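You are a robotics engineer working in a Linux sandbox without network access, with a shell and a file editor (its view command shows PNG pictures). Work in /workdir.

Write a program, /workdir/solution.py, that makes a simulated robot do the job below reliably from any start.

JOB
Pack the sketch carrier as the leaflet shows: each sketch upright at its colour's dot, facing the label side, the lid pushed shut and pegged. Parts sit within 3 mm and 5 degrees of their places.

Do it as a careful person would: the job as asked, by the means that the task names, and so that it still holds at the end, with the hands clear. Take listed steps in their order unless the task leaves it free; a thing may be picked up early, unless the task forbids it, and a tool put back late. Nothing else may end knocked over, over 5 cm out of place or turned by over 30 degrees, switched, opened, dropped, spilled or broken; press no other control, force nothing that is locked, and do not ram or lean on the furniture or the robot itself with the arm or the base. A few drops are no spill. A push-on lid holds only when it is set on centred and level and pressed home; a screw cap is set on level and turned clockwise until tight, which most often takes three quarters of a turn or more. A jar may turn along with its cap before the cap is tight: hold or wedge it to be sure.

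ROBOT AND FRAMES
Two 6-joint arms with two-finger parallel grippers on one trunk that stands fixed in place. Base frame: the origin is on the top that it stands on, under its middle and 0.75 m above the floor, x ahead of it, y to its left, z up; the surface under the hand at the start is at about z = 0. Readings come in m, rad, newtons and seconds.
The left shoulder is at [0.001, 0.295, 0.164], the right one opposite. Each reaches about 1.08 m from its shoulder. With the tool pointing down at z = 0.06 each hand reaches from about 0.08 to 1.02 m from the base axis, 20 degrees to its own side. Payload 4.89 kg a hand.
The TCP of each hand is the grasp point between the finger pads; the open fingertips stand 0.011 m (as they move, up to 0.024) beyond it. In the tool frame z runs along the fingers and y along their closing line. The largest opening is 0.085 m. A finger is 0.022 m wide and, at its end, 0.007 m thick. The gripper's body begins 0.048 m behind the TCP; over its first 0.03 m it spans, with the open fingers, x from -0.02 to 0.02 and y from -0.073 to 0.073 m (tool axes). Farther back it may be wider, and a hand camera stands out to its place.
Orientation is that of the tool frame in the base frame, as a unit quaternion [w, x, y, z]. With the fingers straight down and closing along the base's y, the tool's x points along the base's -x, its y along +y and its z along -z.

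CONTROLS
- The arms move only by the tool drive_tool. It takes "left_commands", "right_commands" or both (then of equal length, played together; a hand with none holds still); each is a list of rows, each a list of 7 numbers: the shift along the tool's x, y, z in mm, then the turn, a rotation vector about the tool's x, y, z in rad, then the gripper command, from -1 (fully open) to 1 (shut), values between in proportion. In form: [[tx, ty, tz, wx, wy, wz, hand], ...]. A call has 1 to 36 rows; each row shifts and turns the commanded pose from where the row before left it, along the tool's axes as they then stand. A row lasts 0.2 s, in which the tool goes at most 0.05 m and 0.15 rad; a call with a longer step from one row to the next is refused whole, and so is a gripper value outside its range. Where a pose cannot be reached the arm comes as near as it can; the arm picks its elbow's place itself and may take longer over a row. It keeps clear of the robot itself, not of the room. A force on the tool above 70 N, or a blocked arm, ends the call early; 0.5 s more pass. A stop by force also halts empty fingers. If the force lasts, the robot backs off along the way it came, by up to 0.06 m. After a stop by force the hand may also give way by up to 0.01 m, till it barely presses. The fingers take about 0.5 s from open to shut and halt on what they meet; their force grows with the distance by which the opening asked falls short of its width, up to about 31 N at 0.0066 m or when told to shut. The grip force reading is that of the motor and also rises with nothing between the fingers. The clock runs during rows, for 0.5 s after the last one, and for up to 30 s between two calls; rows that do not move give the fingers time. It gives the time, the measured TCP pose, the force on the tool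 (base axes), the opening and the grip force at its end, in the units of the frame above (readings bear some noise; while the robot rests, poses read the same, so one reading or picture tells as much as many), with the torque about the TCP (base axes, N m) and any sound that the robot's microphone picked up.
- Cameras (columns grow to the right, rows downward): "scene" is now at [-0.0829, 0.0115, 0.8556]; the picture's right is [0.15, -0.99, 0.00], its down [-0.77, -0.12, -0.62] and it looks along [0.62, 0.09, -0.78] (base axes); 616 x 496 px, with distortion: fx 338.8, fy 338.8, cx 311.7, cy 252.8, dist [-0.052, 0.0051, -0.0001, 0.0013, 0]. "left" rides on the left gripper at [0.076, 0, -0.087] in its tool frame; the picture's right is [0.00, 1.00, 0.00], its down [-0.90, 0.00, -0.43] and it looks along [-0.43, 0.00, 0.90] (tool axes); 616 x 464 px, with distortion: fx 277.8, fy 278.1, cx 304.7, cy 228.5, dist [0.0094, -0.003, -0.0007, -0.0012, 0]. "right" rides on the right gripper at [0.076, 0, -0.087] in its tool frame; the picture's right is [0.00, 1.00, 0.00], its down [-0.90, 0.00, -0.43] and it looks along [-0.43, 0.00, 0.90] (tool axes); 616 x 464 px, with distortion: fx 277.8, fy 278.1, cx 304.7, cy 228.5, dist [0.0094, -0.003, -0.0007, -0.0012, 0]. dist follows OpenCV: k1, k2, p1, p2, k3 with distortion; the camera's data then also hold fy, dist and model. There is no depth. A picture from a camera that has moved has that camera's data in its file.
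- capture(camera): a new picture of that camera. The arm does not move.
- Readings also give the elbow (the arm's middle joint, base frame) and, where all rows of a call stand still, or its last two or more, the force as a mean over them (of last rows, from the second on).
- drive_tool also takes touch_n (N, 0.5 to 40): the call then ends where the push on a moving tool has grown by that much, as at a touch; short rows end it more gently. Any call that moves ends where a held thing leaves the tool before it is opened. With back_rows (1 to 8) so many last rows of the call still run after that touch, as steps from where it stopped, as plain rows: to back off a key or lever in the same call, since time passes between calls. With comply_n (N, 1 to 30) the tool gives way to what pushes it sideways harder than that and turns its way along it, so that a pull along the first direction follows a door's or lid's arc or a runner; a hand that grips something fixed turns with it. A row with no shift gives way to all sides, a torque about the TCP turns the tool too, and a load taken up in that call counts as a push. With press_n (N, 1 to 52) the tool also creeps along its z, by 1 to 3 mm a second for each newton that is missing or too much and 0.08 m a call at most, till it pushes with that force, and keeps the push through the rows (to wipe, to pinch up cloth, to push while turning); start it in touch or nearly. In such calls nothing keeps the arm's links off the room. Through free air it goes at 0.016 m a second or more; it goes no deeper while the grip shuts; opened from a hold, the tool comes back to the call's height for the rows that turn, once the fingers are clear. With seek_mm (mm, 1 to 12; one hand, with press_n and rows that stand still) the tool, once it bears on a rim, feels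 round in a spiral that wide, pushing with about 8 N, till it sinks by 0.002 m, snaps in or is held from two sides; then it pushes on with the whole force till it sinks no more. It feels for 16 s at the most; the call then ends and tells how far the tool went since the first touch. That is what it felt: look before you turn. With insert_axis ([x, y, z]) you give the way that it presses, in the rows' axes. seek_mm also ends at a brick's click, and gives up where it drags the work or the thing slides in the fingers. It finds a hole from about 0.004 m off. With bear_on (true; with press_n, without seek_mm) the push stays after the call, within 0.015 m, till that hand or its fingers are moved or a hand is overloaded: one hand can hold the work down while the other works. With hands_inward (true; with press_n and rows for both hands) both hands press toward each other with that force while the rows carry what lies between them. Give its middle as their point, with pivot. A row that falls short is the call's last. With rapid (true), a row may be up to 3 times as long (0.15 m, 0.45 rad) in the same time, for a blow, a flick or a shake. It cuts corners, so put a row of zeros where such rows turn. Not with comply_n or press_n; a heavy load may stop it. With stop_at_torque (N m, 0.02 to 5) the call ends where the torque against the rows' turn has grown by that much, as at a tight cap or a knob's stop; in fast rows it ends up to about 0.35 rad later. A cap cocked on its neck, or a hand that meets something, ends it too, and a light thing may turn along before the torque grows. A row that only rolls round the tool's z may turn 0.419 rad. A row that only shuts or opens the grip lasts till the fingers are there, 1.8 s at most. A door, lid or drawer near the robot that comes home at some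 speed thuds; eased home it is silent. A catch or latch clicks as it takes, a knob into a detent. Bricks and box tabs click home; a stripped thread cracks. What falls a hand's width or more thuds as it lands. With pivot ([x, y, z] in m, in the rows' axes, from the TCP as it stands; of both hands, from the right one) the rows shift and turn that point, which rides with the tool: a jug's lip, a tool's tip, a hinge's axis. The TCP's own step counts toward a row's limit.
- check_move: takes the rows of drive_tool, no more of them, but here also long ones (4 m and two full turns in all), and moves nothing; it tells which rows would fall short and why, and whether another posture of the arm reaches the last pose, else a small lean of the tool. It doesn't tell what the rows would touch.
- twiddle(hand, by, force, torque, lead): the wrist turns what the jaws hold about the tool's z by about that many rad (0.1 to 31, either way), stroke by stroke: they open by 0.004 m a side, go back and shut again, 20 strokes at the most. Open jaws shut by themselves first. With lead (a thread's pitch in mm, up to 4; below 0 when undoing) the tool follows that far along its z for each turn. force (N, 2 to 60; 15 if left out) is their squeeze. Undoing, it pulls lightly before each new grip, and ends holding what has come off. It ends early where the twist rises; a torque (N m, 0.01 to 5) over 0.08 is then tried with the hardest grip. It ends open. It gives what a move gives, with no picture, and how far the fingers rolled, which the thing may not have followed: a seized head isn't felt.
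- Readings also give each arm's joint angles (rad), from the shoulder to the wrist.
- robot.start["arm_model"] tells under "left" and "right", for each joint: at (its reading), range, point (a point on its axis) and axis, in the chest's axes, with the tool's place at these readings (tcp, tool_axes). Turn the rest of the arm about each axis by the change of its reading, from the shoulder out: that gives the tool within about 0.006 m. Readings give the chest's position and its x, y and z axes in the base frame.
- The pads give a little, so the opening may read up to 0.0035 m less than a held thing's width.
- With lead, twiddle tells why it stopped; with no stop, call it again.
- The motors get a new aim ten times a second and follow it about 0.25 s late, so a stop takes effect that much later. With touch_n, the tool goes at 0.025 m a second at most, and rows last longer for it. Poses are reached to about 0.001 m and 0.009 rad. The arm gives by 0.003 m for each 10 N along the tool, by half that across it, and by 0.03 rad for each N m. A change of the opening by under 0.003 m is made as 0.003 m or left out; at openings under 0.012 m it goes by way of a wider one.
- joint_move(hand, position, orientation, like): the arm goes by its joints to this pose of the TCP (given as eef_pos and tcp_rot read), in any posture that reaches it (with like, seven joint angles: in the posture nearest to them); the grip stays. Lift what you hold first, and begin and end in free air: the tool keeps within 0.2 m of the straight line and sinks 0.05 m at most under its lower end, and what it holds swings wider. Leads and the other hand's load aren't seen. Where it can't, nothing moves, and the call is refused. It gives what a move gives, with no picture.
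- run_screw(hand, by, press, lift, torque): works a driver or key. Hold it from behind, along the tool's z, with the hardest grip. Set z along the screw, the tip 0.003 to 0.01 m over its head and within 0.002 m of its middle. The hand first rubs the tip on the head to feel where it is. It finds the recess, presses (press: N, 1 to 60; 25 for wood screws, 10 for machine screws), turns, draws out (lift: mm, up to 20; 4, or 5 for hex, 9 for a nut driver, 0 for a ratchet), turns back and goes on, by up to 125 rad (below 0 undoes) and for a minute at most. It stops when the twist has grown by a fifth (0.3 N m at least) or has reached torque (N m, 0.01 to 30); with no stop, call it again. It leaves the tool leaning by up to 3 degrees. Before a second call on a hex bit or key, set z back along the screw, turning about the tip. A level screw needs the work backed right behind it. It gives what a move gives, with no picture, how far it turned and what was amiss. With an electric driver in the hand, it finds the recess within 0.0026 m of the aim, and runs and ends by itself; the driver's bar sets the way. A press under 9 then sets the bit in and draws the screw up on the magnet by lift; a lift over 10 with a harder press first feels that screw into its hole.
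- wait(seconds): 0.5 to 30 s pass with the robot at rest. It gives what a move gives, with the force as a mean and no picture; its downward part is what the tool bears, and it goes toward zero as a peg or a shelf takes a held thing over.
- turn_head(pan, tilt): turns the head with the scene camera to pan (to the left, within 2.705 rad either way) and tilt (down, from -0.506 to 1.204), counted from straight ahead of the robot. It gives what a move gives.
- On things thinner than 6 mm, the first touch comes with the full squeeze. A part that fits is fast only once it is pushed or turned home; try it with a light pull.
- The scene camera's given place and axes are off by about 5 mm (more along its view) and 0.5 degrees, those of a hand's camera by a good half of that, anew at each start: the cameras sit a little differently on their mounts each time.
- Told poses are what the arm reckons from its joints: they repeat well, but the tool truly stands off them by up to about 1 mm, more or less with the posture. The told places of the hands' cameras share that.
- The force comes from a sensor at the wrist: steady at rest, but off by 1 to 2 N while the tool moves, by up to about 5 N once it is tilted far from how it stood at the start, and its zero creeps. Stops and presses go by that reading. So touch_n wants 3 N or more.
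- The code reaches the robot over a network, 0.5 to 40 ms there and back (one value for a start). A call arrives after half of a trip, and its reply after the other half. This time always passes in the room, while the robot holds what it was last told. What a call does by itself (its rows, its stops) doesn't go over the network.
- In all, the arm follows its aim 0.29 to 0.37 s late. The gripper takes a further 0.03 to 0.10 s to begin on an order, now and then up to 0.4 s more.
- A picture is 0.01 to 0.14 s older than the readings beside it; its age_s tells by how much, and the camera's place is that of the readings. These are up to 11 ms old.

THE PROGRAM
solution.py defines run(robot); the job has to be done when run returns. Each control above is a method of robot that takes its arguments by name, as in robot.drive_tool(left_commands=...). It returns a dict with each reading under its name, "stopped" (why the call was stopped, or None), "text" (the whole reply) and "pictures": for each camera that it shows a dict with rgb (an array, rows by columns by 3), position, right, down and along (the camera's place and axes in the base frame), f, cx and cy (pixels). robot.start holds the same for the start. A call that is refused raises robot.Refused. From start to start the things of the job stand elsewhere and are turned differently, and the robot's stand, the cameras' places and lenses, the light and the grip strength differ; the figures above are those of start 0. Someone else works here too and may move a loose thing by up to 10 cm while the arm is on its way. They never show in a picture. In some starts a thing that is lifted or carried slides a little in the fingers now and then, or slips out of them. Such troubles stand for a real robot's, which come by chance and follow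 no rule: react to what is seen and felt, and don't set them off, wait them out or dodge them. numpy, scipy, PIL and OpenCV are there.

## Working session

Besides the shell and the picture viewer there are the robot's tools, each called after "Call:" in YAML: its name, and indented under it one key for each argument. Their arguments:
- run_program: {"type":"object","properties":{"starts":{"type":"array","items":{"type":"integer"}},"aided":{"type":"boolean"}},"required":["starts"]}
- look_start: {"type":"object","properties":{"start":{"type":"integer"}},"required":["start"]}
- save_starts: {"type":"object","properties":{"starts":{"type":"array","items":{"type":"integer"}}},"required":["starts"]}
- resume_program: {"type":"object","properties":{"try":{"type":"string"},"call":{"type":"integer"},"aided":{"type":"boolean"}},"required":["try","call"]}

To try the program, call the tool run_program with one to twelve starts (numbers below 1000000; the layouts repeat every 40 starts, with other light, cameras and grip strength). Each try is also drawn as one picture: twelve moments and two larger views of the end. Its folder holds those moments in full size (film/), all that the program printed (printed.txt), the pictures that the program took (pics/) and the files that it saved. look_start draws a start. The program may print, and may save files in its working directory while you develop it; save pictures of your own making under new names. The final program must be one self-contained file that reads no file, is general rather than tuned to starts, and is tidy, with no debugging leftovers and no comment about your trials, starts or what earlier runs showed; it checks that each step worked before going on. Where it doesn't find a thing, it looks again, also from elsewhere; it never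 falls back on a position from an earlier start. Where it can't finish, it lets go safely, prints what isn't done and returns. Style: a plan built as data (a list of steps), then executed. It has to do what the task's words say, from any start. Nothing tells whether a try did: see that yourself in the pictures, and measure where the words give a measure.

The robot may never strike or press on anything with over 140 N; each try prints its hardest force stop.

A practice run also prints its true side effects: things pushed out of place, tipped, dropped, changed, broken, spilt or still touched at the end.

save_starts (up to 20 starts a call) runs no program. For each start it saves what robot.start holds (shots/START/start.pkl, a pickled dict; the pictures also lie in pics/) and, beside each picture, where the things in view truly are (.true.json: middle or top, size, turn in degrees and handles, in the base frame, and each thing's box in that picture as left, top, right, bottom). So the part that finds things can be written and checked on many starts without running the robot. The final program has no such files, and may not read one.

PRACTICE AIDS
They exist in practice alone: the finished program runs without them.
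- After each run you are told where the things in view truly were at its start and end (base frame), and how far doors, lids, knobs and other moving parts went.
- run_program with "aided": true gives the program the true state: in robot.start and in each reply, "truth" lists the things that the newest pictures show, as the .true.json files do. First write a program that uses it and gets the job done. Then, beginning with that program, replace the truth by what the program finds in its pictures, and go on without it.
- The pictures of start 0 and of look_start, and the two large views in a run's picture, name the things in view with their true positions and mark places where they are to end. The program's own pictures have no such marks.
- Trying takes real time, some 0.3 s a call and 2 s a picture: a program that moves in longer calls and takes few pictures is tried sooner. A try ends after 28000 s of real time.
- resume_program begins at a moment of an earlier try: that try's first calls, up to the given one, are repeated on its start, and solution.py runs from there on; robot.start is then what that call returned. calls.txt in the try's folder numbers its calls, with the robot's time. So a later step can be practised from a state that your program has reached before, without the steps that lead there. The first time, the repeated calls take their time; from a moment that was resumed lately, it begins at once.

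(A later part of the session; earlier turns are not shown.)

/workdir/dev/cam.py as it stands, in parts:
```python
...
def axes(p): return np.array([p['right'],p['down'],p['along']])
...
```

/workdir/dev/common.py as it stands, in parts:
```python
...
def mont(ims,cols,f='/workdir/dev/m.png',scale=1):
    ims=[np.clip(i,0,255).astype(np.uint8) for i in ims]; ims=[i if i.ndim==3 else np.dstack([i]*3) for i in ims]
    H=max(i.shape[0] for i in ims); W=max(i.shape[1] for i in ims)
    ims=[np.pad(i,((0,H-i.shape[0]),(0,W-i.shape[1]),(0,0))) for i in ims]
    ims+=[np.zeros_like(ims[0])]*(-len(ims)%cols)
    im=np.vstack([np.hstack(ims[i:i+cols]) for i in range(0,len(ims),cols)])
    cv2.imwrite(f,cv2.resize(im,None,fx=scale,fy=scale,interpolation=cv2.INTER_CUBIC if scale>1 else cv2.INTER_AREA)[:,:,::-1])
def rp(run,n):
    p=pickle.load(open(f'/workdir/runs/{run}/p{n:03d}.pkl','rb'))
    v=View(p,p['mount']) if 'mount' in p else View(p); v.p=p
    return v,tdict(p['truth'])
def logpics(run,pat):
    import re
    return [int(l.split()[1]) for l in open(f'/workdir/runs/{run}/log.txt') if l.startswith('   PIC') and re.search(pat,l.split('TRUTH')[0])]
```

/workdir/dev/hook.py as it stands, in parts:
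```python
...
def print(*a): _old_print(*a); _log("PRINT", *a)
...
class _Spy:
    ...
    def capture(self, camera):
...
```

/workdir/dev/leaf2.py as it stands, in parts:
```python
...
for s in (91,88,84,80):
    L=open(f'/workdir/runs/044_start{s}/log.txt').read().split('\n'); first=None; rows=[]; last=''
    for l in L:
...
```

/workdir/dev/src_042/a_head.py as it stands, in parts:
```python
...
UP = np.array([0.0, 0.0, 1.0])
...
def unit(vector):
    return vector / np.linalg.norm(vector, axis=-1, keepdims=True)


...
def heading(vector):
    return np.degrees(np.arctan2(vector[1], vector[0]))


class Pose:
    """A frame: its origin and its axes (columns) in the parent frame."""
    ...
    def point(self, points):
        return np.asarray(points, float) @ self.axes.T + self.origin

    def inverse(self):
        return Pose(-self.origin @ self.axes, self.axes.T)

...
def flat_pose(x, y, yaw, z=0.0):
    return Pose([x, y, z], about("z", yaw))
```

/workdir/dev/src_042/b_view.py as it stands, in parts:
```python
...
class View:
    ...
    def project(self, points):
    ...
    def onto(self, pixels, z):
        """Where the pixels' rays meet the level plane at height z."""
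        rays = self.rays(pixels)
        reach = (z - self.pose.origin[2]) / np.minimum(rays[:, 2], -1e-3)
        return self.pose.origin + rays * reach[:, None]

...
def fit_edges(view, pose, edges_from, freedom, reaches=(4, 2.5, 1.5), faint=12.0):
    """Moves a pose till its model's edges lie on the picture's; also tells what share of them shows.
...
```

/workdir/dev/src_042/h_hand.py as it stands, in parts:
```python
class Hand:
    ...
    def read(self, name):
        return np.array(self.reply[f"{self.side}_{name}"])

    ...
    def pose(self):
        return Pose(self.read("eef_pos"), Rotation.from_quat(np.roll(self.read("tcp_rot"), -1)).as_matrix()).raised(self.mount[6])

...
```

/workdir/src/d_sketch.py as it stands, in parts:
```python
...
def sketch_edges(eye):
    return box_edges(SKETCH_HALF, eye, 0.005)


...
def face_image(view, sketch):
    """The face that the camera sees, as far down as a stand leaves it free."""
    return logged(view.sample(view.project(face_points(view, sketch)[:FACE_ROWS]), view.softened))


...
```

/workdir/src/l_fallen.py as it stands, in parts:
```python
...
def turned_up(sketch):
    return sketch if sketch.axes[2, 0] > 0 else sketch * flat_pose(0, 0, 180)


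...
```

```bash
cd /workdir; grep -H "left the tool" runs/0[34]*/log.txt | sed -E 's/ +/ /g; s/runs\///; s/\/log.txt//; s/ r\[.*gap0.0 stopped in//; s/\((left|right) hand.*//' | cut -c1-150 | grep -v "^03[0-3]"; echo; grep -H " PINCH " runs/0[34]*/log.txt | sed -E 's/ +/ /g; s/runs\///; s/\/log.txt//; s/PINCH//; s/back.*//' | awk '{printf "%s %s/%s; ", $1,$4,$6}'
```

```text
034_start23: 640.3 l lift [543.8 208.3 290. ] e[ -0.5 0.3 -96.1] row 7 
034_start23: 746.9 l inspect_held [599.5 151.2 242.7] e[-5.6 12.5 47.3] row 13 
035_start13: 414.6 r pinch_fallen/tip_up_and_pinch [538.1 259.5 95.8] e[ 11.4 -0.3 -27.7] r[-0.1 -0.1 -0.3] F[ 0.9 -0.3 0.5] gap85.3 stopped in row 3 
035_start13: 680.0 r lift [578. -68.1 290. ] e[ 0.5 -0.5 -67. ] row 8 
036_start39: 210.2 r take_standing/lift [ 621.4 -220.4 240. ] e[ -0.3 0.2 -40.6] row 5 
036_start53: 99.9 l insert_sketch/watch_carrier [597. 40.1 240. ] e[ 0. -0.4 -0.3] row 13 
036_start53: 370.1 l clear_hands/clear [565.4 244.2 75. ] e[ 1.8 1.3 18.7] row 6 
036_start64: 371.2 r peg_lid/take_peg/lift [660.5 -75.2 240. ] e[-0. -0.2 -0. ] row 8 
036_start64: 620.9 r peg_lid/take_peg/lift [717.4 -90.8 240. ] e[ -0.2 -0.5 -17.9] row 9 
038_start1: 324.7 r inspect_held [602.4 186.8 247.7] e[ 0.6 0.5 -0. ] row 27 
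038_start21: 777.0 l inspect_held [560. 140.1 269. ] e[ 0.1 0.2 -0.2] row 27 
043_start80: 133.7 r take_standing/lift [ 452.8 -220.8 240. ] e[ -0.7 0.1 -23.8] row 6 
043_start81: 57.6 r take_standing/lift [ 611.9 -170. 240. ] e[ -0.3 0.4 -45.5] row 5 
043_start81: 287.6 l insert_sketch/watch_carrier [524.1 36. 240. ] e[111.2 206.1 -0.5] row 6 
043_start82: 220.0 r insert_sketch/watch_carrier [444.6 -12.5 240. ] e[ 39.1 -46.9 0.2] row 7 
043_start82: 543.7 r peg_lid/take_peg/lift [ 588.3 -125.7 240. ] e[ -0.4 -0.2 -84.3] row 5 
043_start84: 176.8 l take_standing/lift [561.9 355.4 240. ] e[ 0.2 -0.2 -40.8] row 5 
043_start84: 242.2 r take_standing/lift [ 673.2 -221.7 240. ] e[ 0.1 -0.2 -41.5] row 5 
043_start85: 296.9 l shut_lid/take_lid/lift [636.6 206.1 240. ] e[ -0.1 0.4 -89.8] row 5 
043_start85: 396.6 r peg_lid/take_peg/lift [ 626.7 -117.9 240. ] e[ 0.5 0.2 -0.2] row 8 
044_start80: 220.8 r take_standing/lift/_move3 [ 672.5 -221.1 240. ] e[ -0. 0.3 -46.8] row 5 
044_start84: 293.9 l take_lid/lift/_move3 [637.4 206.8 240. ] e[-0.1 -0.2 -0.3] row 8 
044_start84: 320.4 l shut_lid/slide_lid_in/_move3 [519.1 194. 174.5] e[12.3 1.8 65.6] row 4 
046_start103: 219.9 r take_standing/lift [ 722.2 -319.8 240. ] e[ 0.5 -0.4 -40.7] row 5 
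046_start104: 272.2 l insert_sketch/watch_carrier [524.4 36.7 240. ] e[30.9 57.1 -0.5] row 10 
046_start104: 424.0 r inspect_held [604.6 186.4 247.7] e[-0.1 2.3 3.6] row 6 
046_start104: 591.9 l lift [563.4 290.1 290. ] e[ -0.3 0.4 -126.3] row 5 
046_start104:1228.0 l lift [561.8 326.2 290. ] e[ -0.6 0.6 -123.2] row 5 

035_start13: 8.0/14.0; 035_start13: 1.9/23.0; 035_start13: 1.1/23.0; 035_start13: 2.3/21.7; 035_start13: 0.8/19.6; 035_start13: -6.6/19.6; 035_start2: 5.0/19.6; 035_start2: 6.6/14.0; 035_start2: 2.6/23.0; 035_start2: 1.9/23.0; 035_start2: -3.0/21.7; 035_start2: 4.5/17.8; 035_start5: -1.4/23.0; 035_start5: -1.6/23.0; 035_start5: -1.8/23.0; 035_start5: 0.6/23.0; 035_start5: -1.2/19.6; 035_start5: -1.0/23.0; 035_start5: -1.4/23.0; 035_start6: 8.0/14.0; 035_start6: 1.2/21.7; 035_start6: 0.3/23.0; 035_start6: -1.5/19.6; 035_start6: 3.6/19.6; 035_start6: -1.9/17.8; 037_start1: 3.9/21.7; 037_start13: 8.0/14.0; 037_start2: 5.1/23.8; 037_start8: 8.0/14.0; 038_start1: 8.0/14.0; 038_start1: 3.5/23.8; 038_start12: 8.0/14.0; 038_start12: 8.0/14.0; 038_start12: 4.6/17.8; 038_start12: 6.4/14.0; 038_start2: 8.0/14.0; 038_start21: 8.0/14.0; 038_start21: 8.0/14.0; 038_start21: 5.0/14.0; 038_start3: 8.0/14.0; 038_start3: 8.0/14.0; 038_start3: 3.4/14.0; 038_start3: 3.4/19.6; 038_start3: 6.2/14.0; 038_start5: 8.0/14.0; 038_start5: 8.0/14.0; 038_start5: 4.5/14.0; 038_start5: 4.8/14.0; 038_start5: 5.9/14.0; 038_start6: 8.0/14.0; 038_start6: 8.0/14.0; 038_start6: 6.5/14.0; 043_start81: 5.1/23.8; 043_start82: 2.7/23.8; 046_start104: 3.4/23.8; 046_start104: -3.8/23.0; 046_start104: -3.7/21.7; 
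```

```bash
cd /workdir; awk 'NR<4' runs/046_start104/calls.txt | cut -c1-150; grep -n -E " (53[0-9]|54[0-9]|58[0-9]|59[0-2])\.[0-9]" runs/046_start104/calls.txt | cut -c1-150 | head -50; sed -n '335,384p' runs/046_start104/log.txt | sed -E 's/ +/ /g' | cut -c1-170
```

```text
1 0.1 s check_move
2 0.1 s check_move
3 3.9 s drive_tool
411:411 530.0 s check_move
412:412 530.0 s check_move
413:413 530.1 s check_move
414:414 530.1 s check_move
415:415 530.2 s check_move
416:416 530.2 s check_move
417:417 530.3 s check_move
418:418 530.3 s check_move
419:419 530.3 s check_move
420:420 530.4 s check_move
421:421 530.4 s check_move
422:422 530.5 s check_move
423:423 530.5 s check_move
424:424 533.9 s drive_tool
425:425 534.0 s check_move
426:426 534.1 s check_move
427:427 541.5 s drive_tool
428:428 543.2 s check_move
429:429 543.3 s check_move
443:443 580.5 s drive_tool
444:444 582.1 s drive_tool
445:445 583.3 s drive_tool
446:446 583.4 s check_move
447:447 583.4 s check_move
448:448 590.5 s drive_tool
449:449 591.9 s drive_tool
 fit_carrier 6 [574. 54.4 0. ] y1.3 t0.0,0.0
 find_fallen 0.89 [562.8 219.9 12.1] y44.6 t88.2,1.3 n[ 2.2 2.2 100. ] top[99.7 -7.3 -2. ]
 462.1 l pinch_fallen/locate_fallen/sight_fallen [563.4 169.2 191.9] e[ 0.4 0.2 -0.2] r[-0.2 -0.1 0. ] F[ 0.1 -0.2 0.1] gap14.7 
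 PIC 67 left pinch_fallen/locate_fallen/sight_fallen TRUTH 
 find_fallen 0.81 [562.3 221.9 15.1] y162.4 t82.9,1.7 n[-11.8 3.8 99.2] top[99. -6.8 12.1]
 470.2 l pinch_fallen/locate_fallen/sight_fallen [552.5 220.5 201.7] e[-0.3 -0.7 -0.4] r[ 0.1 0.1 -0.1] F[0.3 1. 1.1] gap14.7 
 PIC 68 left pinch_fallen/locate_fallen/sight_fallen TRUTH 
 find_fallen 0.88 [562.2 219.1 12.7] y63.0 t89.2,0.7 n[ 0.6 1.3 100. ] top[99.7 -7.4 -0.5]
 480.6 l pinch_fallen/locate_fallen/sight_fallen [562.6 219.7 199.5] e[ 0.1 -0.3 0.3] r[ 0.1 0.1 -0.1] F[ 0.9 -1.1 -0.9] gap14.7 
 PIC 69 left pinch_fallen/locate_fallen/sight_fallen TRUTH 
 find_fallen 0.77 [558.4 222. 19.6] y-171.3 t89.4,-0.1 n[ -1. -0.1 100. ] top[99.8 -6.8 0.9]
 488.1 l pinch_fallen/locate_fallen/sight_fallen [558.9 222. 206.4] e[-0.4 -0. -0. ] r[ 0.1 -0. 0.2] F[ 1.7 -0.2 0.9] gap14.7 
 PIC 70 left pinch_fallen/locate_fallen/sight_fallen TRUTH 
 find_fallen 0.87 [563.1 220.7 13.2] y65.8 t88.3,1.6 n[ 1.2 2.7 100. ] top[99.7 -7.5 -1. ]
 sight_fallen [562.7 219.9 13. ] y64.9 t88.8,1.2
 508.0 l pinch_fallen/tip_up_and_pinch [577.8 234.5 70.2] e[-0.1 0.8 -0.2] r[-0.1 -0.1 -0. ] F[-0.4 1. 1.5] gap85.1 
 517.3 l pinch_fallen/tip_up_and_pinch/park [360. 340. 380.] e[ 0. -0.5 -0.4] r[ 0.1 -0.2 -0.2] F[ 1. -0.7 0.4] gap85.1 
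 521.3 l pinch_fallen/tip_up_and_pinch [575.6 204.6 70.8] e[ 0.6 1. -0. ] r[ 0.2 0.1 -0.1] F[-0.3 1.5 2.4] gap85.1 
 CHECK reaches/way_to/can_follow right hand would fall short: row 14, 15, 16, 26, 27 (row 14: the arm would meet the other arm; short by 0.03 m and 0.017 rad; no clear po
 CHECK reaches/way_to/can_follow right hand would fall short: row 15, 16, 17, 27, 28 (row 15: the arm would meet the other arm; short by 0.03 m and 0.017 rad; no clear po
 CHECK reaches/way_to/can_follow right hand would fall short: row 18, 19, 28, 29, 30 (row 18: the arm would meet the other arm; short by 0.038 m and 0.017 rad; no clear p
 CHECK reaches/way_to/can_follow right hand would fall short: row 11, 12, 13, 14, 15, 16, 17, 18 (row 11: the arm would meet the other arm; short by 0.014 m and 0.07 rad;
 CHECK reaches/way_to/can_follow right hand would fall short: row 12, 13, 14, 15, 16, 17, 18, 19 (row 12: the arm would meet the other arm; short by 0.014 m and 0.07 rad;
 CHECK reaches/way_to/can_follow right hand would fall short: row 14, 15, 16, 17, 18, 19, 20 (row 14: the arm would meet the other arm; short by 0.039 m and 0.175 rad; no
 CHECK reaches/way_to/can_follow right hand would fall short: row 14, 15, 16, 26, 27 (row 14: the arm would meet the other arm; short by 0.03 m and 0.017 rad; no clear po
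 CHECK reaches/way_to/can_follow right hand would fall short: row 15, 16, 17, 27, 28 (row 15: the arm would meet the other arm; short by 0.03 m and 0.017 rad; no clear po
 CHECK reaches/way_to/can_follow right hand would fall short: row 18, 19, 28, 29, 30 (row 18: the arm would meet the other arm; short by 0.04 m and 0.017 rad; no clear po
 CHECK reaches/way_to/can_follow right hand would fall short: row 11, 12, 13, 14, 15, 16, 17, 18 (row 11: the arm would meet the other arm; short by 0.014 m and 0.07 rad;
 CHECK reaches/way_to/can_follow right hand would fall short: row 12, 13, 14, 15, 16, 17, 18, 19 (row 12: the arm would meet the other arm; short by 0.014 m and 0.07 rad;
 CHECK reaches/way_to/can_follow right hand would fall short: row 14, 15, 16, 17, 18, 19, 20 (row 14: the arm would meet the other arm; short by 0.04 m and 0.175 rad; no 
 525.7 l pinch_fallen/tip_up_and_pinch/park [360. 340. 380.] e[-1. -0.5 -0.4] r[-0.1 -0.1 -0.2] F[ 1. -0.1 -0.6] gap85.1 
 529.7 l pinch_fallen/tip_up_and_pinch [577.8 234.5 70.2] e[-0. 0.9 0.2] r[ 0. -0.1 0. ] F[-0.9 1.3 1.6] gap85.1 
 CHECK reaches/way_to/can_follow right hand would fall short: row 20 (row 20: the arm would meet the other arm; short by 0.065 m and 0.0 rad; another posture of the arm r
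 CHECK reaches/way_to/can_follow right hand would fall short: row 18 (row 18: the arm would meet the other arm; short by 0.065 m and 0.0 rad; another posture of the arm r
 CHECK reaches/way_to/can_follow right hand would fall short: row 19 (row 19: the arm would meet the other arm; short by 0.065 m and 0.0 rad; another posture of the arm r
 CHECK reaches/way_to/can_follow right hand would fall short: row 20 (row 20: the arm would meet the other arm; short by 0.065 m and 0.0 rad; another posture of the arm r
 CHECK reaches/way_to/can_follow right hand would fall short: row 26, 27 (row 26: the arm would meet the other arm; short by 0.029 m and 0.0 rad; another posture of the a
 CHECK reaches/way_to/can_follow right hand would fall short: row 24, 25 (row 24: the arm would meet the other arm; short by 0.029 m and 0.0 rad; another posture of the a
 CHECK reaches/way_to/can_follow right hand would fall short: row 25, 26 (row 25: the arm would meet the other arm; short by 0.031 m and 0.0 rad; another posture of the a
 CHECK reaches/way_to/can_follow right hand would fall short: row 27, 28 (row 27: the arm would meet the other arm; short by 0.028 m and 0.0 rad; another posture of the a
 CHECK reaches/way_to/can_follow right hand would fall short: row 25, 26 (row 25: the arm would meet the other arm; short by 0.017 m and 0.0 rad; another posture of the a
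 CHECK reaches/way_to/can_follow right hand would fall short: row 23, 24 (row 23: the arm would meet the other arm; short by 0.015 m and 0.0 rad; another posture of the a
 CHECK reaches/way_to/can_follow right hand would fall short: row 24, 25 (row 24: the arm would meet the other arm; short by 0.015 m and 0.0 rad; another posture of the a
 CHECK reaches/way_to/can_follow right hand would fall short: row 26, 27 (row 26: the arm would meet the other arm; short by 0.014 m and 0.0 rad; another posture of the a
 CHECK reaches/way_to/can_follow right hand would fall short: row 19 (row 19: the arm would meet the other arm; short by 0.057 m and 0.0 rad; another posture of the arm r
 CHECK reaches/way_to/can_follow right hand would fall short: row 34, 35 (row 34: the arm would meet the other arm; short by 0.011 m and 0.0 rad; another posture of the a
 CHECK reaches/way_to/can_follow right hand would fall short: row 18 (row 18: the arm would meet the other arm; short by 0.057 m and 0.0 rad; another posture of the arm r
 CHECK reaches/way_to/can_follow right hand would fall short: row 19 (row 19: the arm would meet the other arm; short by 0.057 m and 0.0 rad; another posture of the arm r
 533.9 l pinch_fallen/tip_up_and_pinch/park [360. 340. 380.] e[-0.2 -1.1 0. ] r[ 0.2 -0.1 0.2] F[ 1.1 -0.4 -0.1] gap85.1 
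 541.5 l pinch_fallen/tip_up_and_pinch [550.3 236.5 70.4] e[0.1 0.4 0.4] r[ 0.2 -0. 0.1] F[ 0.8 -1.2 -1.1] gap85.1 
```

```bash
cd /workdir; cat > solution.py <<'E'
import numpy as np
from scipy.spatial.transform import Rotation
def run(robot):
    r = robot.capture(camera="left")
    R = Rotation.from_quat(np.roll(r["left_tcp_rot"], -1)).as_matrix()
    up = R.T @ [0, 0, 1]
    for i in range(9):
        r = robot.drive_tool(left_commands=[[*(15 * up), 0, 0, 0, 1]])
        p = robot.capture(camera="left")
        print(i, round(r["left_eef_pos"][2], 3), r["left_finger_gap"], r["left_ft_force"], r["stopped"], [(t["centre"], t.get("yaw"), t.get("tilt")) for t in p["truth"] if "purple" in t["name"]])
E
```

```text
(no output)
```

Call:
resume_program:
  try: "046_start104"
  call: 448
  aided: true

```text
start 104: the program crashed; ended at 590 s after 1 calls; force stops 0; side effects: carrier dusk is still touched; picture: runs/047_start104/film.png
truly, at the start (base frame, m): pink sea sketch middle [0.611, -0.17, 0.056], turned 90.0 degrees; yellow sea sketch middle [0.501, 0.405, 0.056], turned 90.0 degrees; blue sea sketch middle [0.501, -0.17, 0.056], turned 90.0 degrees; green sea sketch middle [0.611, 0.405, 0.056], turned 90.0 degrees; orange sea sketch middle [0.721, -0.17, 0.056], turned 90.0 degrees; purple sea sketch middle [0.721, 0.405, 0.056], turned 90.0 degrees; sliding lid middle [0.731, 0.242, 0.023], turned 175.0 degrees; locking peg middle [0.661, -0.071, 0.027], turned -27.0 degrees; sketch carrier middle [0.565, 0.056, 0.065], turned 90.0 degrees; sketch carrier work board middle [0.6, 0.1, 0.015], turned 90.0 degrees; sketch carrier leaflet middle [0.274, 0.0, 0.133], turned 82.0 degrees
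truly, at the end (base frame, m): pink sea sketch middle [0.624, 0.049, 0.062], turned 92.0 degrees; yellow sea sketch middle [0.604, 0.049, 0.062], turned 92.0 degrees; blue sea sketch middle [0.584, 0.047, 0.062], turned 92.0 degrees; green sea sketch middle [0.564, 0.047, 0.062], turned 92.0 degrees; orange sea sketch middle [0.545, 0.047, 0.062], turned 92.0 degrees; purple sea sketch middle [0.549, 0.219, 0.031], turned -93.0 degrees; sliding lid middle [0.731, 0.242, 0.023], turned 175.0 degrees; sketch carrier work board middle [0.6, 0.1, 0.015], turned 90.0 degrees; sketch carrier middle [0.574, 0.054, 0.065], turned 92.0 degrees; sketch carrier leaflet middle [0.274, 0.0, 0.133], turned 82.0 degrees
Traceback (most recent call last):
  File "solution.py", line 5, in run
    R = Rotation.from_quat(np.roll(r["left_tcp_rot"], -1)).as_matrix()
                                   ~^^^^^^^^^^^^^^^^
KeyError: 'left_tcp_rot'
```

```bash
cd /workdir; sed -i 's/r = robot.capture(camera="left")/r = robot.start/' solution.py
```

```text
(no output)
```

Call:
resume_program:
  try: "046_start104"
  call: 448
  aided: true

```text
start 104: the program ran to its end; ended at 598 s after 18 calls; force stops 0; side effects: carrier dusk is still touched; picture: runs/048_start104/film.png
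truly, at the start (base frame, m): pink sea sketch middle [0.611, -0.17, 0.056], turned 90.0 degrees; yellow sea sketch middle [0.501, 0.405, 0.056], turned 90.0 degrees; blue sea sketch middle [0.501, -0.17, 0.056], turned 90.0 degrees; green sea sketch middle [0.611, 0.405, 0.056], turned 90.0 degrees; orange sea sketch middle [0.721, -0.17, 0.056], turned 90.0 degrees; purple sea sketch middle [0.721, 0.405, 0.056], turned 90.0 degrees; sliding lid middle [0.731, 0.242, 0.023], turned 175.0 degrees; locking peg middle [0.661, -0.071, 0.027], turned -27.0 degrees; sketch carrier middle [0.565, 0.056, 0.065], turned 90.0 degrees; sketch carrier work board middle [0.6, 0.1, 0.015], turned 90.0 degrees; sketch carrier leaflet middle [0.274, 0.0, 0.133], turned 82.0 degrees
truly, at the end (base frame, m): pink sea sketch middle [0.624, 0.049, 0.062], turned 92.0 degrees; yellow sea sketch middle [0.604, 0.049, 0.062], turned 92.0 degrees; blue sea sketch middle [0.584, 0.047, 0.062], turned 92.0 degrees; green sea sketch middle [0.564, 0.047, 0.062], turned 92.0 degrees; orange sea sketch middle [0.545, 0.047, 0.062], turned 92.0 degrees; purple sea sketch middle [0.563, 0.227, 0.128], turned -75.0 degrees; sliding lid middle [0.731, 0.242, 0.023], turned 175.0 degrees; sketch carrier middle [0.574, 0.054, 0.065], turned 92.0 degrees; sketch carrier work board middle [0.6, 0.1, 0.015], turned 90.0 degrees; sketch carrier leaflet middle [0.274, 0.0, 0.133], turned 82.0 degrees
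0 0.065 0.0073 [0.4, -1.6, 1.8] None [([0.551, 0.218, 0.038], -91.0, 66)]
1 0.081 0.0044 [0.2, -1.3, 2.0] None [([0.553, 0.217, 0.045], -88.0, 66)]
2 0.095 0.0035 [-0.6, -2.2, 1.6] None [([0.557, 0.219, 0.052], -85.0, 66)]
3 0.11 0.0033 [0.7, -1.4, 2.0] None [([0.56, 0.222, 0.06], -80.0, 66)]
4 0.125 0.0033 [0.4, -1.8, 1.4] None [([0.563, 0.227, 0.068], -76.0, 66)]
5 0.14 0.0033 [0.9, -1.4, 1.3] None [([0.564, 0.227, 0.083], -76.0, 66)]
6 0.154 0.0033 [0.5, -1.5, 1.1] None [([0.563, 0.227, 0.097], -76.0, 66)]
7 0.17 0.0033 [0.6, -1.7, 1.2] None [([0.563, 0.227, 0.113], -76.0, 66)]
8 0.185 0.0033 [0.3, -1.6, 1.1] None [([0.563, 0.227, 0.128], -75.0, 66)]
```

```bash
cd /workdir; cat > solution.py <<'E'
import numpy as np
from scipy.spatial.transform import Rotation
def run(robot):
    r = robot.start
    R = Rotation.from_quat(np.roll(r["left_tcp_rot"], -1)).as_matrix()
    up = R.T @ [0, 0, 1]
    r = robot.drive_tool(left_commands=[[*(23.9 * up), 0, 0, 0, 1]] * 10)
    p = robot.capture(camera="left")
    print(round(r["left_eef_pos"][2], 3), r["left_finger_gap"], r["left_ft_force"], r["stopped"], [(t["centre"], t.get("yaw"), t.get("tilt")) for t in p["truth"] if "purple" in t["name"]])
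E
```

```text
(no output)
```

Call:
resume_program:
  try: "046_start104"
  call: 448
  aided: true

```text
start 104: the program ran to its end; ended at 592 s after 2 calls; force stops 0; side effects: none; picture: runs/049_start104/film.png
truly, at the start (base frame, m): pink sea sketch middle [0.611, -0.17, 0.056], turned 90.0 degrees; yellow sea sketch middle [0.501, 0.405, 0.056], turned 90.0 degrees; blue sea sketch middle [0.501, -0.17, 0.056], turned 90.0 degrees; green sea sketch middle [0.611, 0.405, 0.056], turned 90.0 degrees; orange sea sketch middle [0.721, -0.17, 0.056], turned 90.0 degrees; purple sea sketch middle [0.721, 0.405, 0.056], turned 90.0 degrees; sliding lid middle [0.731, 0.242, 0.023], turned 175.0 degrees; locking peg middle [0.661, -0.071, 0.027], turned -27.0 degrees; sketch carrier middle [0.565, 0.056, 0.065], turned 90.0 degrees; sketch carrier work board middle [0.6, 0.1, 0.015], turned 90.0 degrees; sketch carrier leaflet middle [0.274, 0.0, 0.133], turned 82.0 degrees
truly, at the end (base frame, m): pink sea sketch middle [0.624, 0.049, 0.062], turned 92.0 degrees; yellow sea sketch middle [0.604, 0.049, 0.062], turned 92.0 degrees; blue sea sketch middle [0.584, 0.047, 0.062], turned 92.0 degrees; green sea sketch middle [0.564, 0.047, 0.062], turned 92.0 degrees; orange sea sketch middle [0.545, 0.047, 0.062], turned 92.0 degrees; purple sea sketch middle [0.555, 0.218, 0.012], turned -91.0 degrees; sliding lid middle [0.731, 0.242, 0.023], turned 175.0 degrees; sketch carrier work board middle [0.6, 0.1, 0.015], turned 90.0 degrees; sketch carrier middle [0.574, 0.054, 0.065], turned 92.0 degrees; sketch carrier leaflet middle [0.274, 0.0, 0.133], turned 82.0 degrees
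0.152 0.0 [0.8, -1.4, 1.2] stopped in row 5 (left hand): the held thing left the tool; the commanded pose is now the measured one [([0.555, 0.218, 0.012], -91.0, 90)]
```

```bash
cd /workdir; sed -i 's/left_commands=\[\[\*(23.9 \* up), 0, 0, 0, 1\]\] \* 10/left_commands=[[*(4 * up), 0, 0, 0, 1]] * 15 + [[*(23.9 * up), 0, 0, 0, 1]] * 8/' solution.py; grep drive solution.py; grep -n -E " 122[6-8]\.[0-9] s" runs/046_start104/calls.txt
```

```text
    r = robot.drive_tool(left_commands=[[*(4 * up), 0, 0, 0, 1]] * 15 + [[*(23.9 * up), 0, 0, 0, 1]] * 8)
870:870 1226.5 s drive_tool
871:871 1228.0 s drive_tool
```

Call:
resume_program:
  try: "046_start104"
  call: 448
  aided: true

```text
start 104: the program ran to its end; ended at 596 s after 2 calls; force stops 0; side effects: carrier dusk is still touched; picture: runs/050_start104/film.png
truly, at the start (base frame, m): pink sea sketch middle [0.611, -0.17, 0.056], turned 90.0 degrees; yellow sea sketch middle [0.501, 0.405, 0.056], turned 90.0 degrees; blue sea sketch middle [0.501, -0.17, 0.056], turned 90.0 degrees; green sea sketch middle [0.611, 0.405, 0.056], turned 90.0 degrees; orange sea sketch middle [0.721, -0.17, 0.056], turned 90.0 degrees; purple sea sketch middle [0.721, 0.405, 0.056], turned 90.0 degrees; sliding lid middle [0.731, 0.242, 0.023], turned 175.0 degrees; locking peg middle [0.661, -0.071, 0.027], turned -27.0 degrees; sketch carrier middle [0.565, 0.056, 0.065], turned 90.0 degrees; sketch carrier work board middle [0.6, 0.1, 0.015], turned 90.0 degrees; sketch carrier leaflet middle [0.274, 0.0, 0.133], turned 82.0 degrees
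truly, at the end (base frame, m): pink sea sketch middle [0.624, 0.049, 0.062], turned 92.0 degrees; yellow sea sketch middle [0.604, 0.049, 0.062], turned 92.0 degrees; blue sea sketch middle [0.584, 0.047, 0.062], turned 92.0 degrees; green sea sketch middle [0.564, 0.047, 0.062], turned 92.0 degrees; orange sea sketch middle [0.545, 0.047, 0.062], turned 92.0 degrees; purple sea sketch middle [0.563, 0.227, 0.244], turned -74.0 degrees; sliding lid middle [0.731, 0.242, 0.023], turned 175.0 degrees; locking peg middle [0.661, -0.071, 0.027], turned -27.0 degrees; sketch carrier middle [0.574, 0.054, 0.065], turned 92.0 degrees; sketch carrier work board middle [0.6, 0.1, 0.015], turned 90.0 degrees
0.302 0.0029 [0.8, -1.5, 1.7] None [([0.563, 0.227, 0.244], -74.0, 66)]
```

Call:
resume_program:
  try: "046_start104"
  call: 870
  aided: true

```text
start 104: the program ran to its end; ended at 1232 s after 2 calls; force stops 0; side effects: carrier dusk is still touched; picture: runs/051_start104/film.png
truly, at the start (base frame, m): pink sea sketch middle [0.611, -0.17, 0.056], turned 90.0 degrees; yellow sea sketch middle [0.501, 0.405, 0.056], turned 90.0 degrees; blue sea sketch middle [0.501, -0.17, 0.056], turned 90.0 degrees; green sea sketch middle [0.611, 0.405, 0.056], turned 90.0 degrees; orange sea sketch middle [0.721, -0.17, 0.056], turned 90.0 degrees; purple sea sketch middle [0.721, 0.405, 0.056], turned 90.0 degrees; sliding lid middle [0.731, 0.242, 0.023], turned 175.0 degrees; locking peg middle [0.661, -0.071, 0.027], turned -27.0 degrees; sketch carrier middle [0.565, 0.056, 0.065], turned 90.0 degrees; sketch carrier work board middle [0.6, 0.1, 0.015], turned 90.0 degrees; sketch carrier leaflet middle [0.274, 0.0, 0.133], turned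 82.0 degrees
truly, at the end (base frame, m): pink sea sketch middle [0.624, 0.049, 0.062], turned 92.0 degrees; yellow sea sketch middle [0.604, 0.049, 0.062], turned 92.0 degrees; blue sea sketch middle [0.584, 0.048, 0.062], turned 92.0 degrees; green sea sketch middle [0.564, 0.047, 0.062], turned 92.0 degrees; orange sea sketch middle [0.545, 0.047, 0.062], turned 92.0 degrees; purple sea sketch middle [0.552, 0.261, 0.253], turned -71.0 degrees; sliding lid middle [0.731, 0.242, 0.023], turned 175.0 degrees; locking peg middle [0.661, -0.071, 0.027], turned -27.0 degrees; sketch carrier middle [0.574, 0.054, 0.065], turned 92.0 degrees; sketch carrier work board middle [0.6, 0.1, 0.015], turned 90.0 degrees
0.306 0.0029 [-0.5, -2.0, 1.4] None [([0.552, 0.261, 0.253], -71.0, 65)]
```

```bash
cd /workdir/dev; cat > t104.py <<'E'
from lab import *
import re
run='046_start104'
L=open(f'../runs/{run}/log.txt').read().split('\n')
n0=[n for n in logpics(run,'take_standing/locate_standing ')][-1]
i=[k for k,l in enumerate(L) if l.startswith(f'   PIC {n0} ')][0]
print(L[i-2])
sk=flat_pose(0.7208,0.4052,0,0.056); w=re.findall(r'-?\d+\.?\d*',L[i-2]); sk=flat_pose(float(w[0])/1000,float(w[1])/1000,float(w[3])+180,0.056)
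face=face_image(rp(run,n0)[0],sk)
ims=[]
for k,l in enumerate(L):
    if l.startswith('   PIC') and 'sight_fallen' in l and 'find_fallen' in L[k+1] and 'None' not in L[k+1]:
        n=int(l.split()[1]); v,_=rp(run,n); w=[float(x) for x in re.findall(r'-?\d+\.?\d*',L[k+1].split('find_fallen')[1])]
        o=np.array(w[1:4])/1000; nn=unit(np.array(w[7:10])); top=unit(np.array(w[10:13])); top=unit(top-nn*(top@nn))
        p=turned_up(Pose(o,np.c_[nn,np.cross(top,nn),top]))
        t=unit(p.axes[:,2]*[1,1,0]); c=v.onto(v.project(p.origin),0.0125)[0]
        f,sh=fit_edges(v,Pose(c,np.c_[UP,np.cross(t,UP),t]),sketch_edges,[0,0.005,0.005,0.1,0,0],(7,4,2.5,1.5))
        _,sh0=fit_edges(v,p,sketch_edges,[0.003] * 3 + [0.05] * 3,(1.5,))
        print(n,w[0],p.origin*1000,w[5:7],f'{sh0:.2f}','| flat',f.origin*1000,f'{heading(f.axes[:,2]):.1f} {sh:.2f}')
        if n in (67,69,78,79):
            im=v.rgb.copy()
            for q,col in((p,(255,0,0)),(f,(0,255,0))):
                for x in v.project(q.point(sketch_edges(q.inverse().point(v.pose.origin))[0])): im[int(round(x[1])),int(round(x[0]))]=col
            ims.append(im[:260,170:450])
    elif re.search(r'  sight_fallen|PRINT',l): print(l[:90])
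mont(ims,2,scale=2)
E
python3 t104.py
```

```text
      find_sketch [722.9 403.8  56. ] y179.6 t1.2,0.0
PRINT pack the purple sketch: it slipped out of the left hand
54 0.71 [559.2 221.2  18.8] [81.8, 5.0] 0.59 | flat [559.14 219.54  12.5 ] 179.2 0.93
55 0.91 [558.4 220.3  13. ] [89.5, -0.0] 0.91 | flat [558.32 220.35  12.5 ] 179.3 0.92
56 0.82 [558.2 220.   12.6] [89.6, 0.2] 0.72 | flat [558.27 220.01  12.5 ] 179.2 0.69
      sight_fallen [558.3 220.1  12.8] y-167.5 t89.6,0.1
PRINT pack the purple sketch: it slipped out of the right hand
67 0.81 [562.3 221.9  15.1] [82.9, 1.7] 0.70 | flat [562.91 219.55  12.5 ] -4.0 0.89
68 0.88 [562.2 219.1  12.7] [89.2, 0.7] 0.84 | flat [562.19 218.95  12.5 ] -4.3 0.84
69 0.77 [558.4 222.   19.6] [89.4, -0.1] 0.62 | flat [562.74 220.13  12.5 ] -4.0 0.78
70 0.87 [563.1 220.7  13.2] [88.3, 1.6] 0.89 | flat [563.03 219.07  12.5 ] -4.0 0.88
      sight_fallen [562.7 219.9  13. ] y64.9 t88.8,1.2
PRINT pack the purple sketch: it slipped out of the left hand
80 0.8 [555.6 225.2  14.6] [84.0, 1.2] 0.72 | flat [556.36 222.88  12.5 ] 2.3 0.90
81 0.77 [557.5 224.3  19.2] [86.2, 1.4] 0.63 | flat [555.73 222.15  12.5 ] 2.2 0.81
82 0.77 [550.7 225.4  20.7] [89.7, 0.3] 0.65 | flat [555.91 223.24  12.5 ] 2.4 0.78
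83 0.86 [556.3 224.   13.3] [88.6, 1.4] 0.87 | flat [556.45 222.31  12.5 ] 2.3 0.87
      sight_fallen [556.  224.6  13.9] y158.4 t86.8,1.3
PRINT pack the purple sketch: it doesn't tip up
93 0.8 [559.6 225.5  15.9] [82.5, 2.0] 0.72 | flat [560.55 222.9   12.5 ] 2.3 0.91
94 0.77 [559.9 223.2  16.7] [82.4, 0.5] 0.65 | flat [559.86 222.34  12.5 ] 2.1 0.83
95 0.78 [555.5 225.8  21.6] [89.1, 0.8] 0.67 | flat [560.35 223.56  12.5 ] 2.3 0.85
96 0.87 [560.3 224.   13.1] [88.5, 1.5] 0.87 | flat [560.26 222.39  12.5 ] 2.2 0.85
97 0.91 [559.4 223.6  12.2] [89.9, 0.1] 0.93 | flat [559.32 223.52  12.5 ] 2.2 0.92
      sight_fallen [559.8 223.8  12.6] y75.8 t89.2,0.8
103 0.82 [582.8 247.4  15.2] [81.9, -0.7] 0.69 | flat [582.08 245.27  12.5 ] 2.6 0.94
104 0.87 [582.9 247.9  19. ] [85.9, 1.0] 0.80 | flat [581.71 246.1   12.5 ] 2.5 0.93
105 0.86 [581.6 245.7  12.6] [89.6, -0.1] 0.77 | flat [581.67 245.71  12.5 ] 2.7 0.78
106 0.81 [581.8 248.   14.2] [85.0, -4.9] 0.71 | flat [582.27 244.77  12.5 ] 2.6 0.93
      sight_fallen [582.3 248.   16.6] y-138.0 t86.9,-2.0
PRINT pack the purple sketch: it doesn't tip up
116 0.82 [576.4 247.2  16.1] [80.7, -3.9] 0.66 | flat [575.71 245.3   12.5 ] 2.8 0.93
117 0.84 [575.1 246.9  15.7] [84.9, -0.9] 0.74 | flat [575.26 246.54  12.5 ] 2.8 0.91
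      sight_fallen [575.8 247.   15.9] y-16.8 t82.8,-2.4
123 0.84 [565.6 251.1  15.4] [82.3, 1.3] 0.73 | flat [566.49 248.87  12.5 ] 2.8 0.94
124 0.85 [565.8 249.3  18.2] [84.3, -5.5] 0.67 | flat [565.89 249.51  12.5 ] 2.8 0.93
125 0.9 [566.1 249.3  12.6] [89.5, 0.1] 0.85 | flat [566.13 249.26  12.5 ] 2.9 0.82
126 0.91 [566.7 250.   13.3] [88.5, 1.4] 0.88 | flat [566.77 248.3   12.5 ] 2.7 0.91
      sight_fallen [566.4 249.6  12.9] y62.9 t89.1,0.8
132 0.84 [553.3 257.1  15.8] [82.1, 1.2] 0.72 | flat [554.15 254.79  12.5 ] 2.6 0.94
133 0.95 [553.6 255.5  12.7] [89.9, 0.0] 0.95 | flat [553.55 255.52  12.5 ] 2.6 0.95
134 0.87 [553.8 255.4  13. ] [89.6, -0.0] 0.79 | flat [554.13 255.44  12.5 ] 2.8 0.81
      sight_fallen [553.7 255.5  12.8] y7.3 t89.9,0.0
PRINT pack the purple sketch: it slipped out of the left hand
144 0.84 [543.8 260.7  14.9] [84.5, 1.7] 0.72 | flat [544.9  258.49  12.5 ] 13.7 0.93
145 0.95 [544.4 259.5  12.6] [89.6, 0.3] 0.95 | flat [544.39 259.43  12.5 ] 13.7 0.95
      sight_fallen [544.1 260.1  13.7] y171.1 t87.3,1.0
PRINT pack the purple sketch: it doesn't tip up
155 0.87 [548.6 261.2  15.2] [84.9, 2.0] 0.79 | flat [549.61 259.22  12.5 ] 12.9 0.93
156 0.95 [549.1 260.   12.7] [89.9, -0.0] 0.94 | flat [549.06 259.98  12.5 ] 12.9 0.95
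      sight_fallen [548.9 260.6  14. ] y169.8 t87.5,1.0
162 0.84 [559.6 259.9  15. ] [85.5, 1.7] 0.70 | flat [560.49 258.    12.5 ] 12.9 0.94
163 0.94 [559.9 258.8  12.8] [89.9, 0.0] 0.94 | flat [559.92 258.8   12.5 ] 12.9 0.93
      sight_fallen [559.7 259.4  13.9] y169.5 t87.8,0.9
169 0.84 [583.5 255.3  15.2] [84.6, 1.6] 0.71 | flat [584.51 253.42  12.5 ] 12.9 0.95
170 0.94 [584.  254.2  12.7] [89.9, 0.0] 0.94 | flat [584.03 254.25  12.5 ] 12.8 0.94
      sight_fallen [583.8 254.7  13.9] y175.0 t87.3,0.8
PRINT pack the purple sketch: there is no room for the fingers round it
180 0.86 [552.4 259.2  15. ] [85.1, 2.3] 0.77 | flat [553.37 257.03  12.5 ] 13.0 0.94
181 0.95 [553.1 257.6  12.7] [89.8, 0.1] 0.95 | flat [553.06 257.61  12.5 ] 13.0 0.95
      sight_fallen [552.7 258.4  13.8] y162.0 t87.6,1.2
187 0.85 [563.3 255.9  15.6] [83.5, 1.5] 0.72 | flat [564.44 253.87  12.5 ] 13.0 0.95
188 0.95 [563.9 254.7  12.8] [89.6, 0.4] 0.95 | flat [563.93 254.62  12.5 ] 13.0 0.94
      sight_fallen [563.6 255.3  14.2] y177.0 t86.6,0.9
194 0.85 [575.1 255.2  14.8] [85.0, 1.8] 0.76 | flat [576.09 253.18  12.5 ] 13.0 0.95
195 0.94 [575.3 254.1  13. ] [89.8, 0.1] 0.97 | flat [575.21 254.08  12.5 ] 12.9 0.95
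      sight_fallen [575.2 254.6  13.9] y171.2 t87.4,1.0
PRINT pack the purple sketch: there is no room for the fingers round it
PRINT Not done: pack the purple sketch; slide the lid shut; peg the lid; take the hands aw
```

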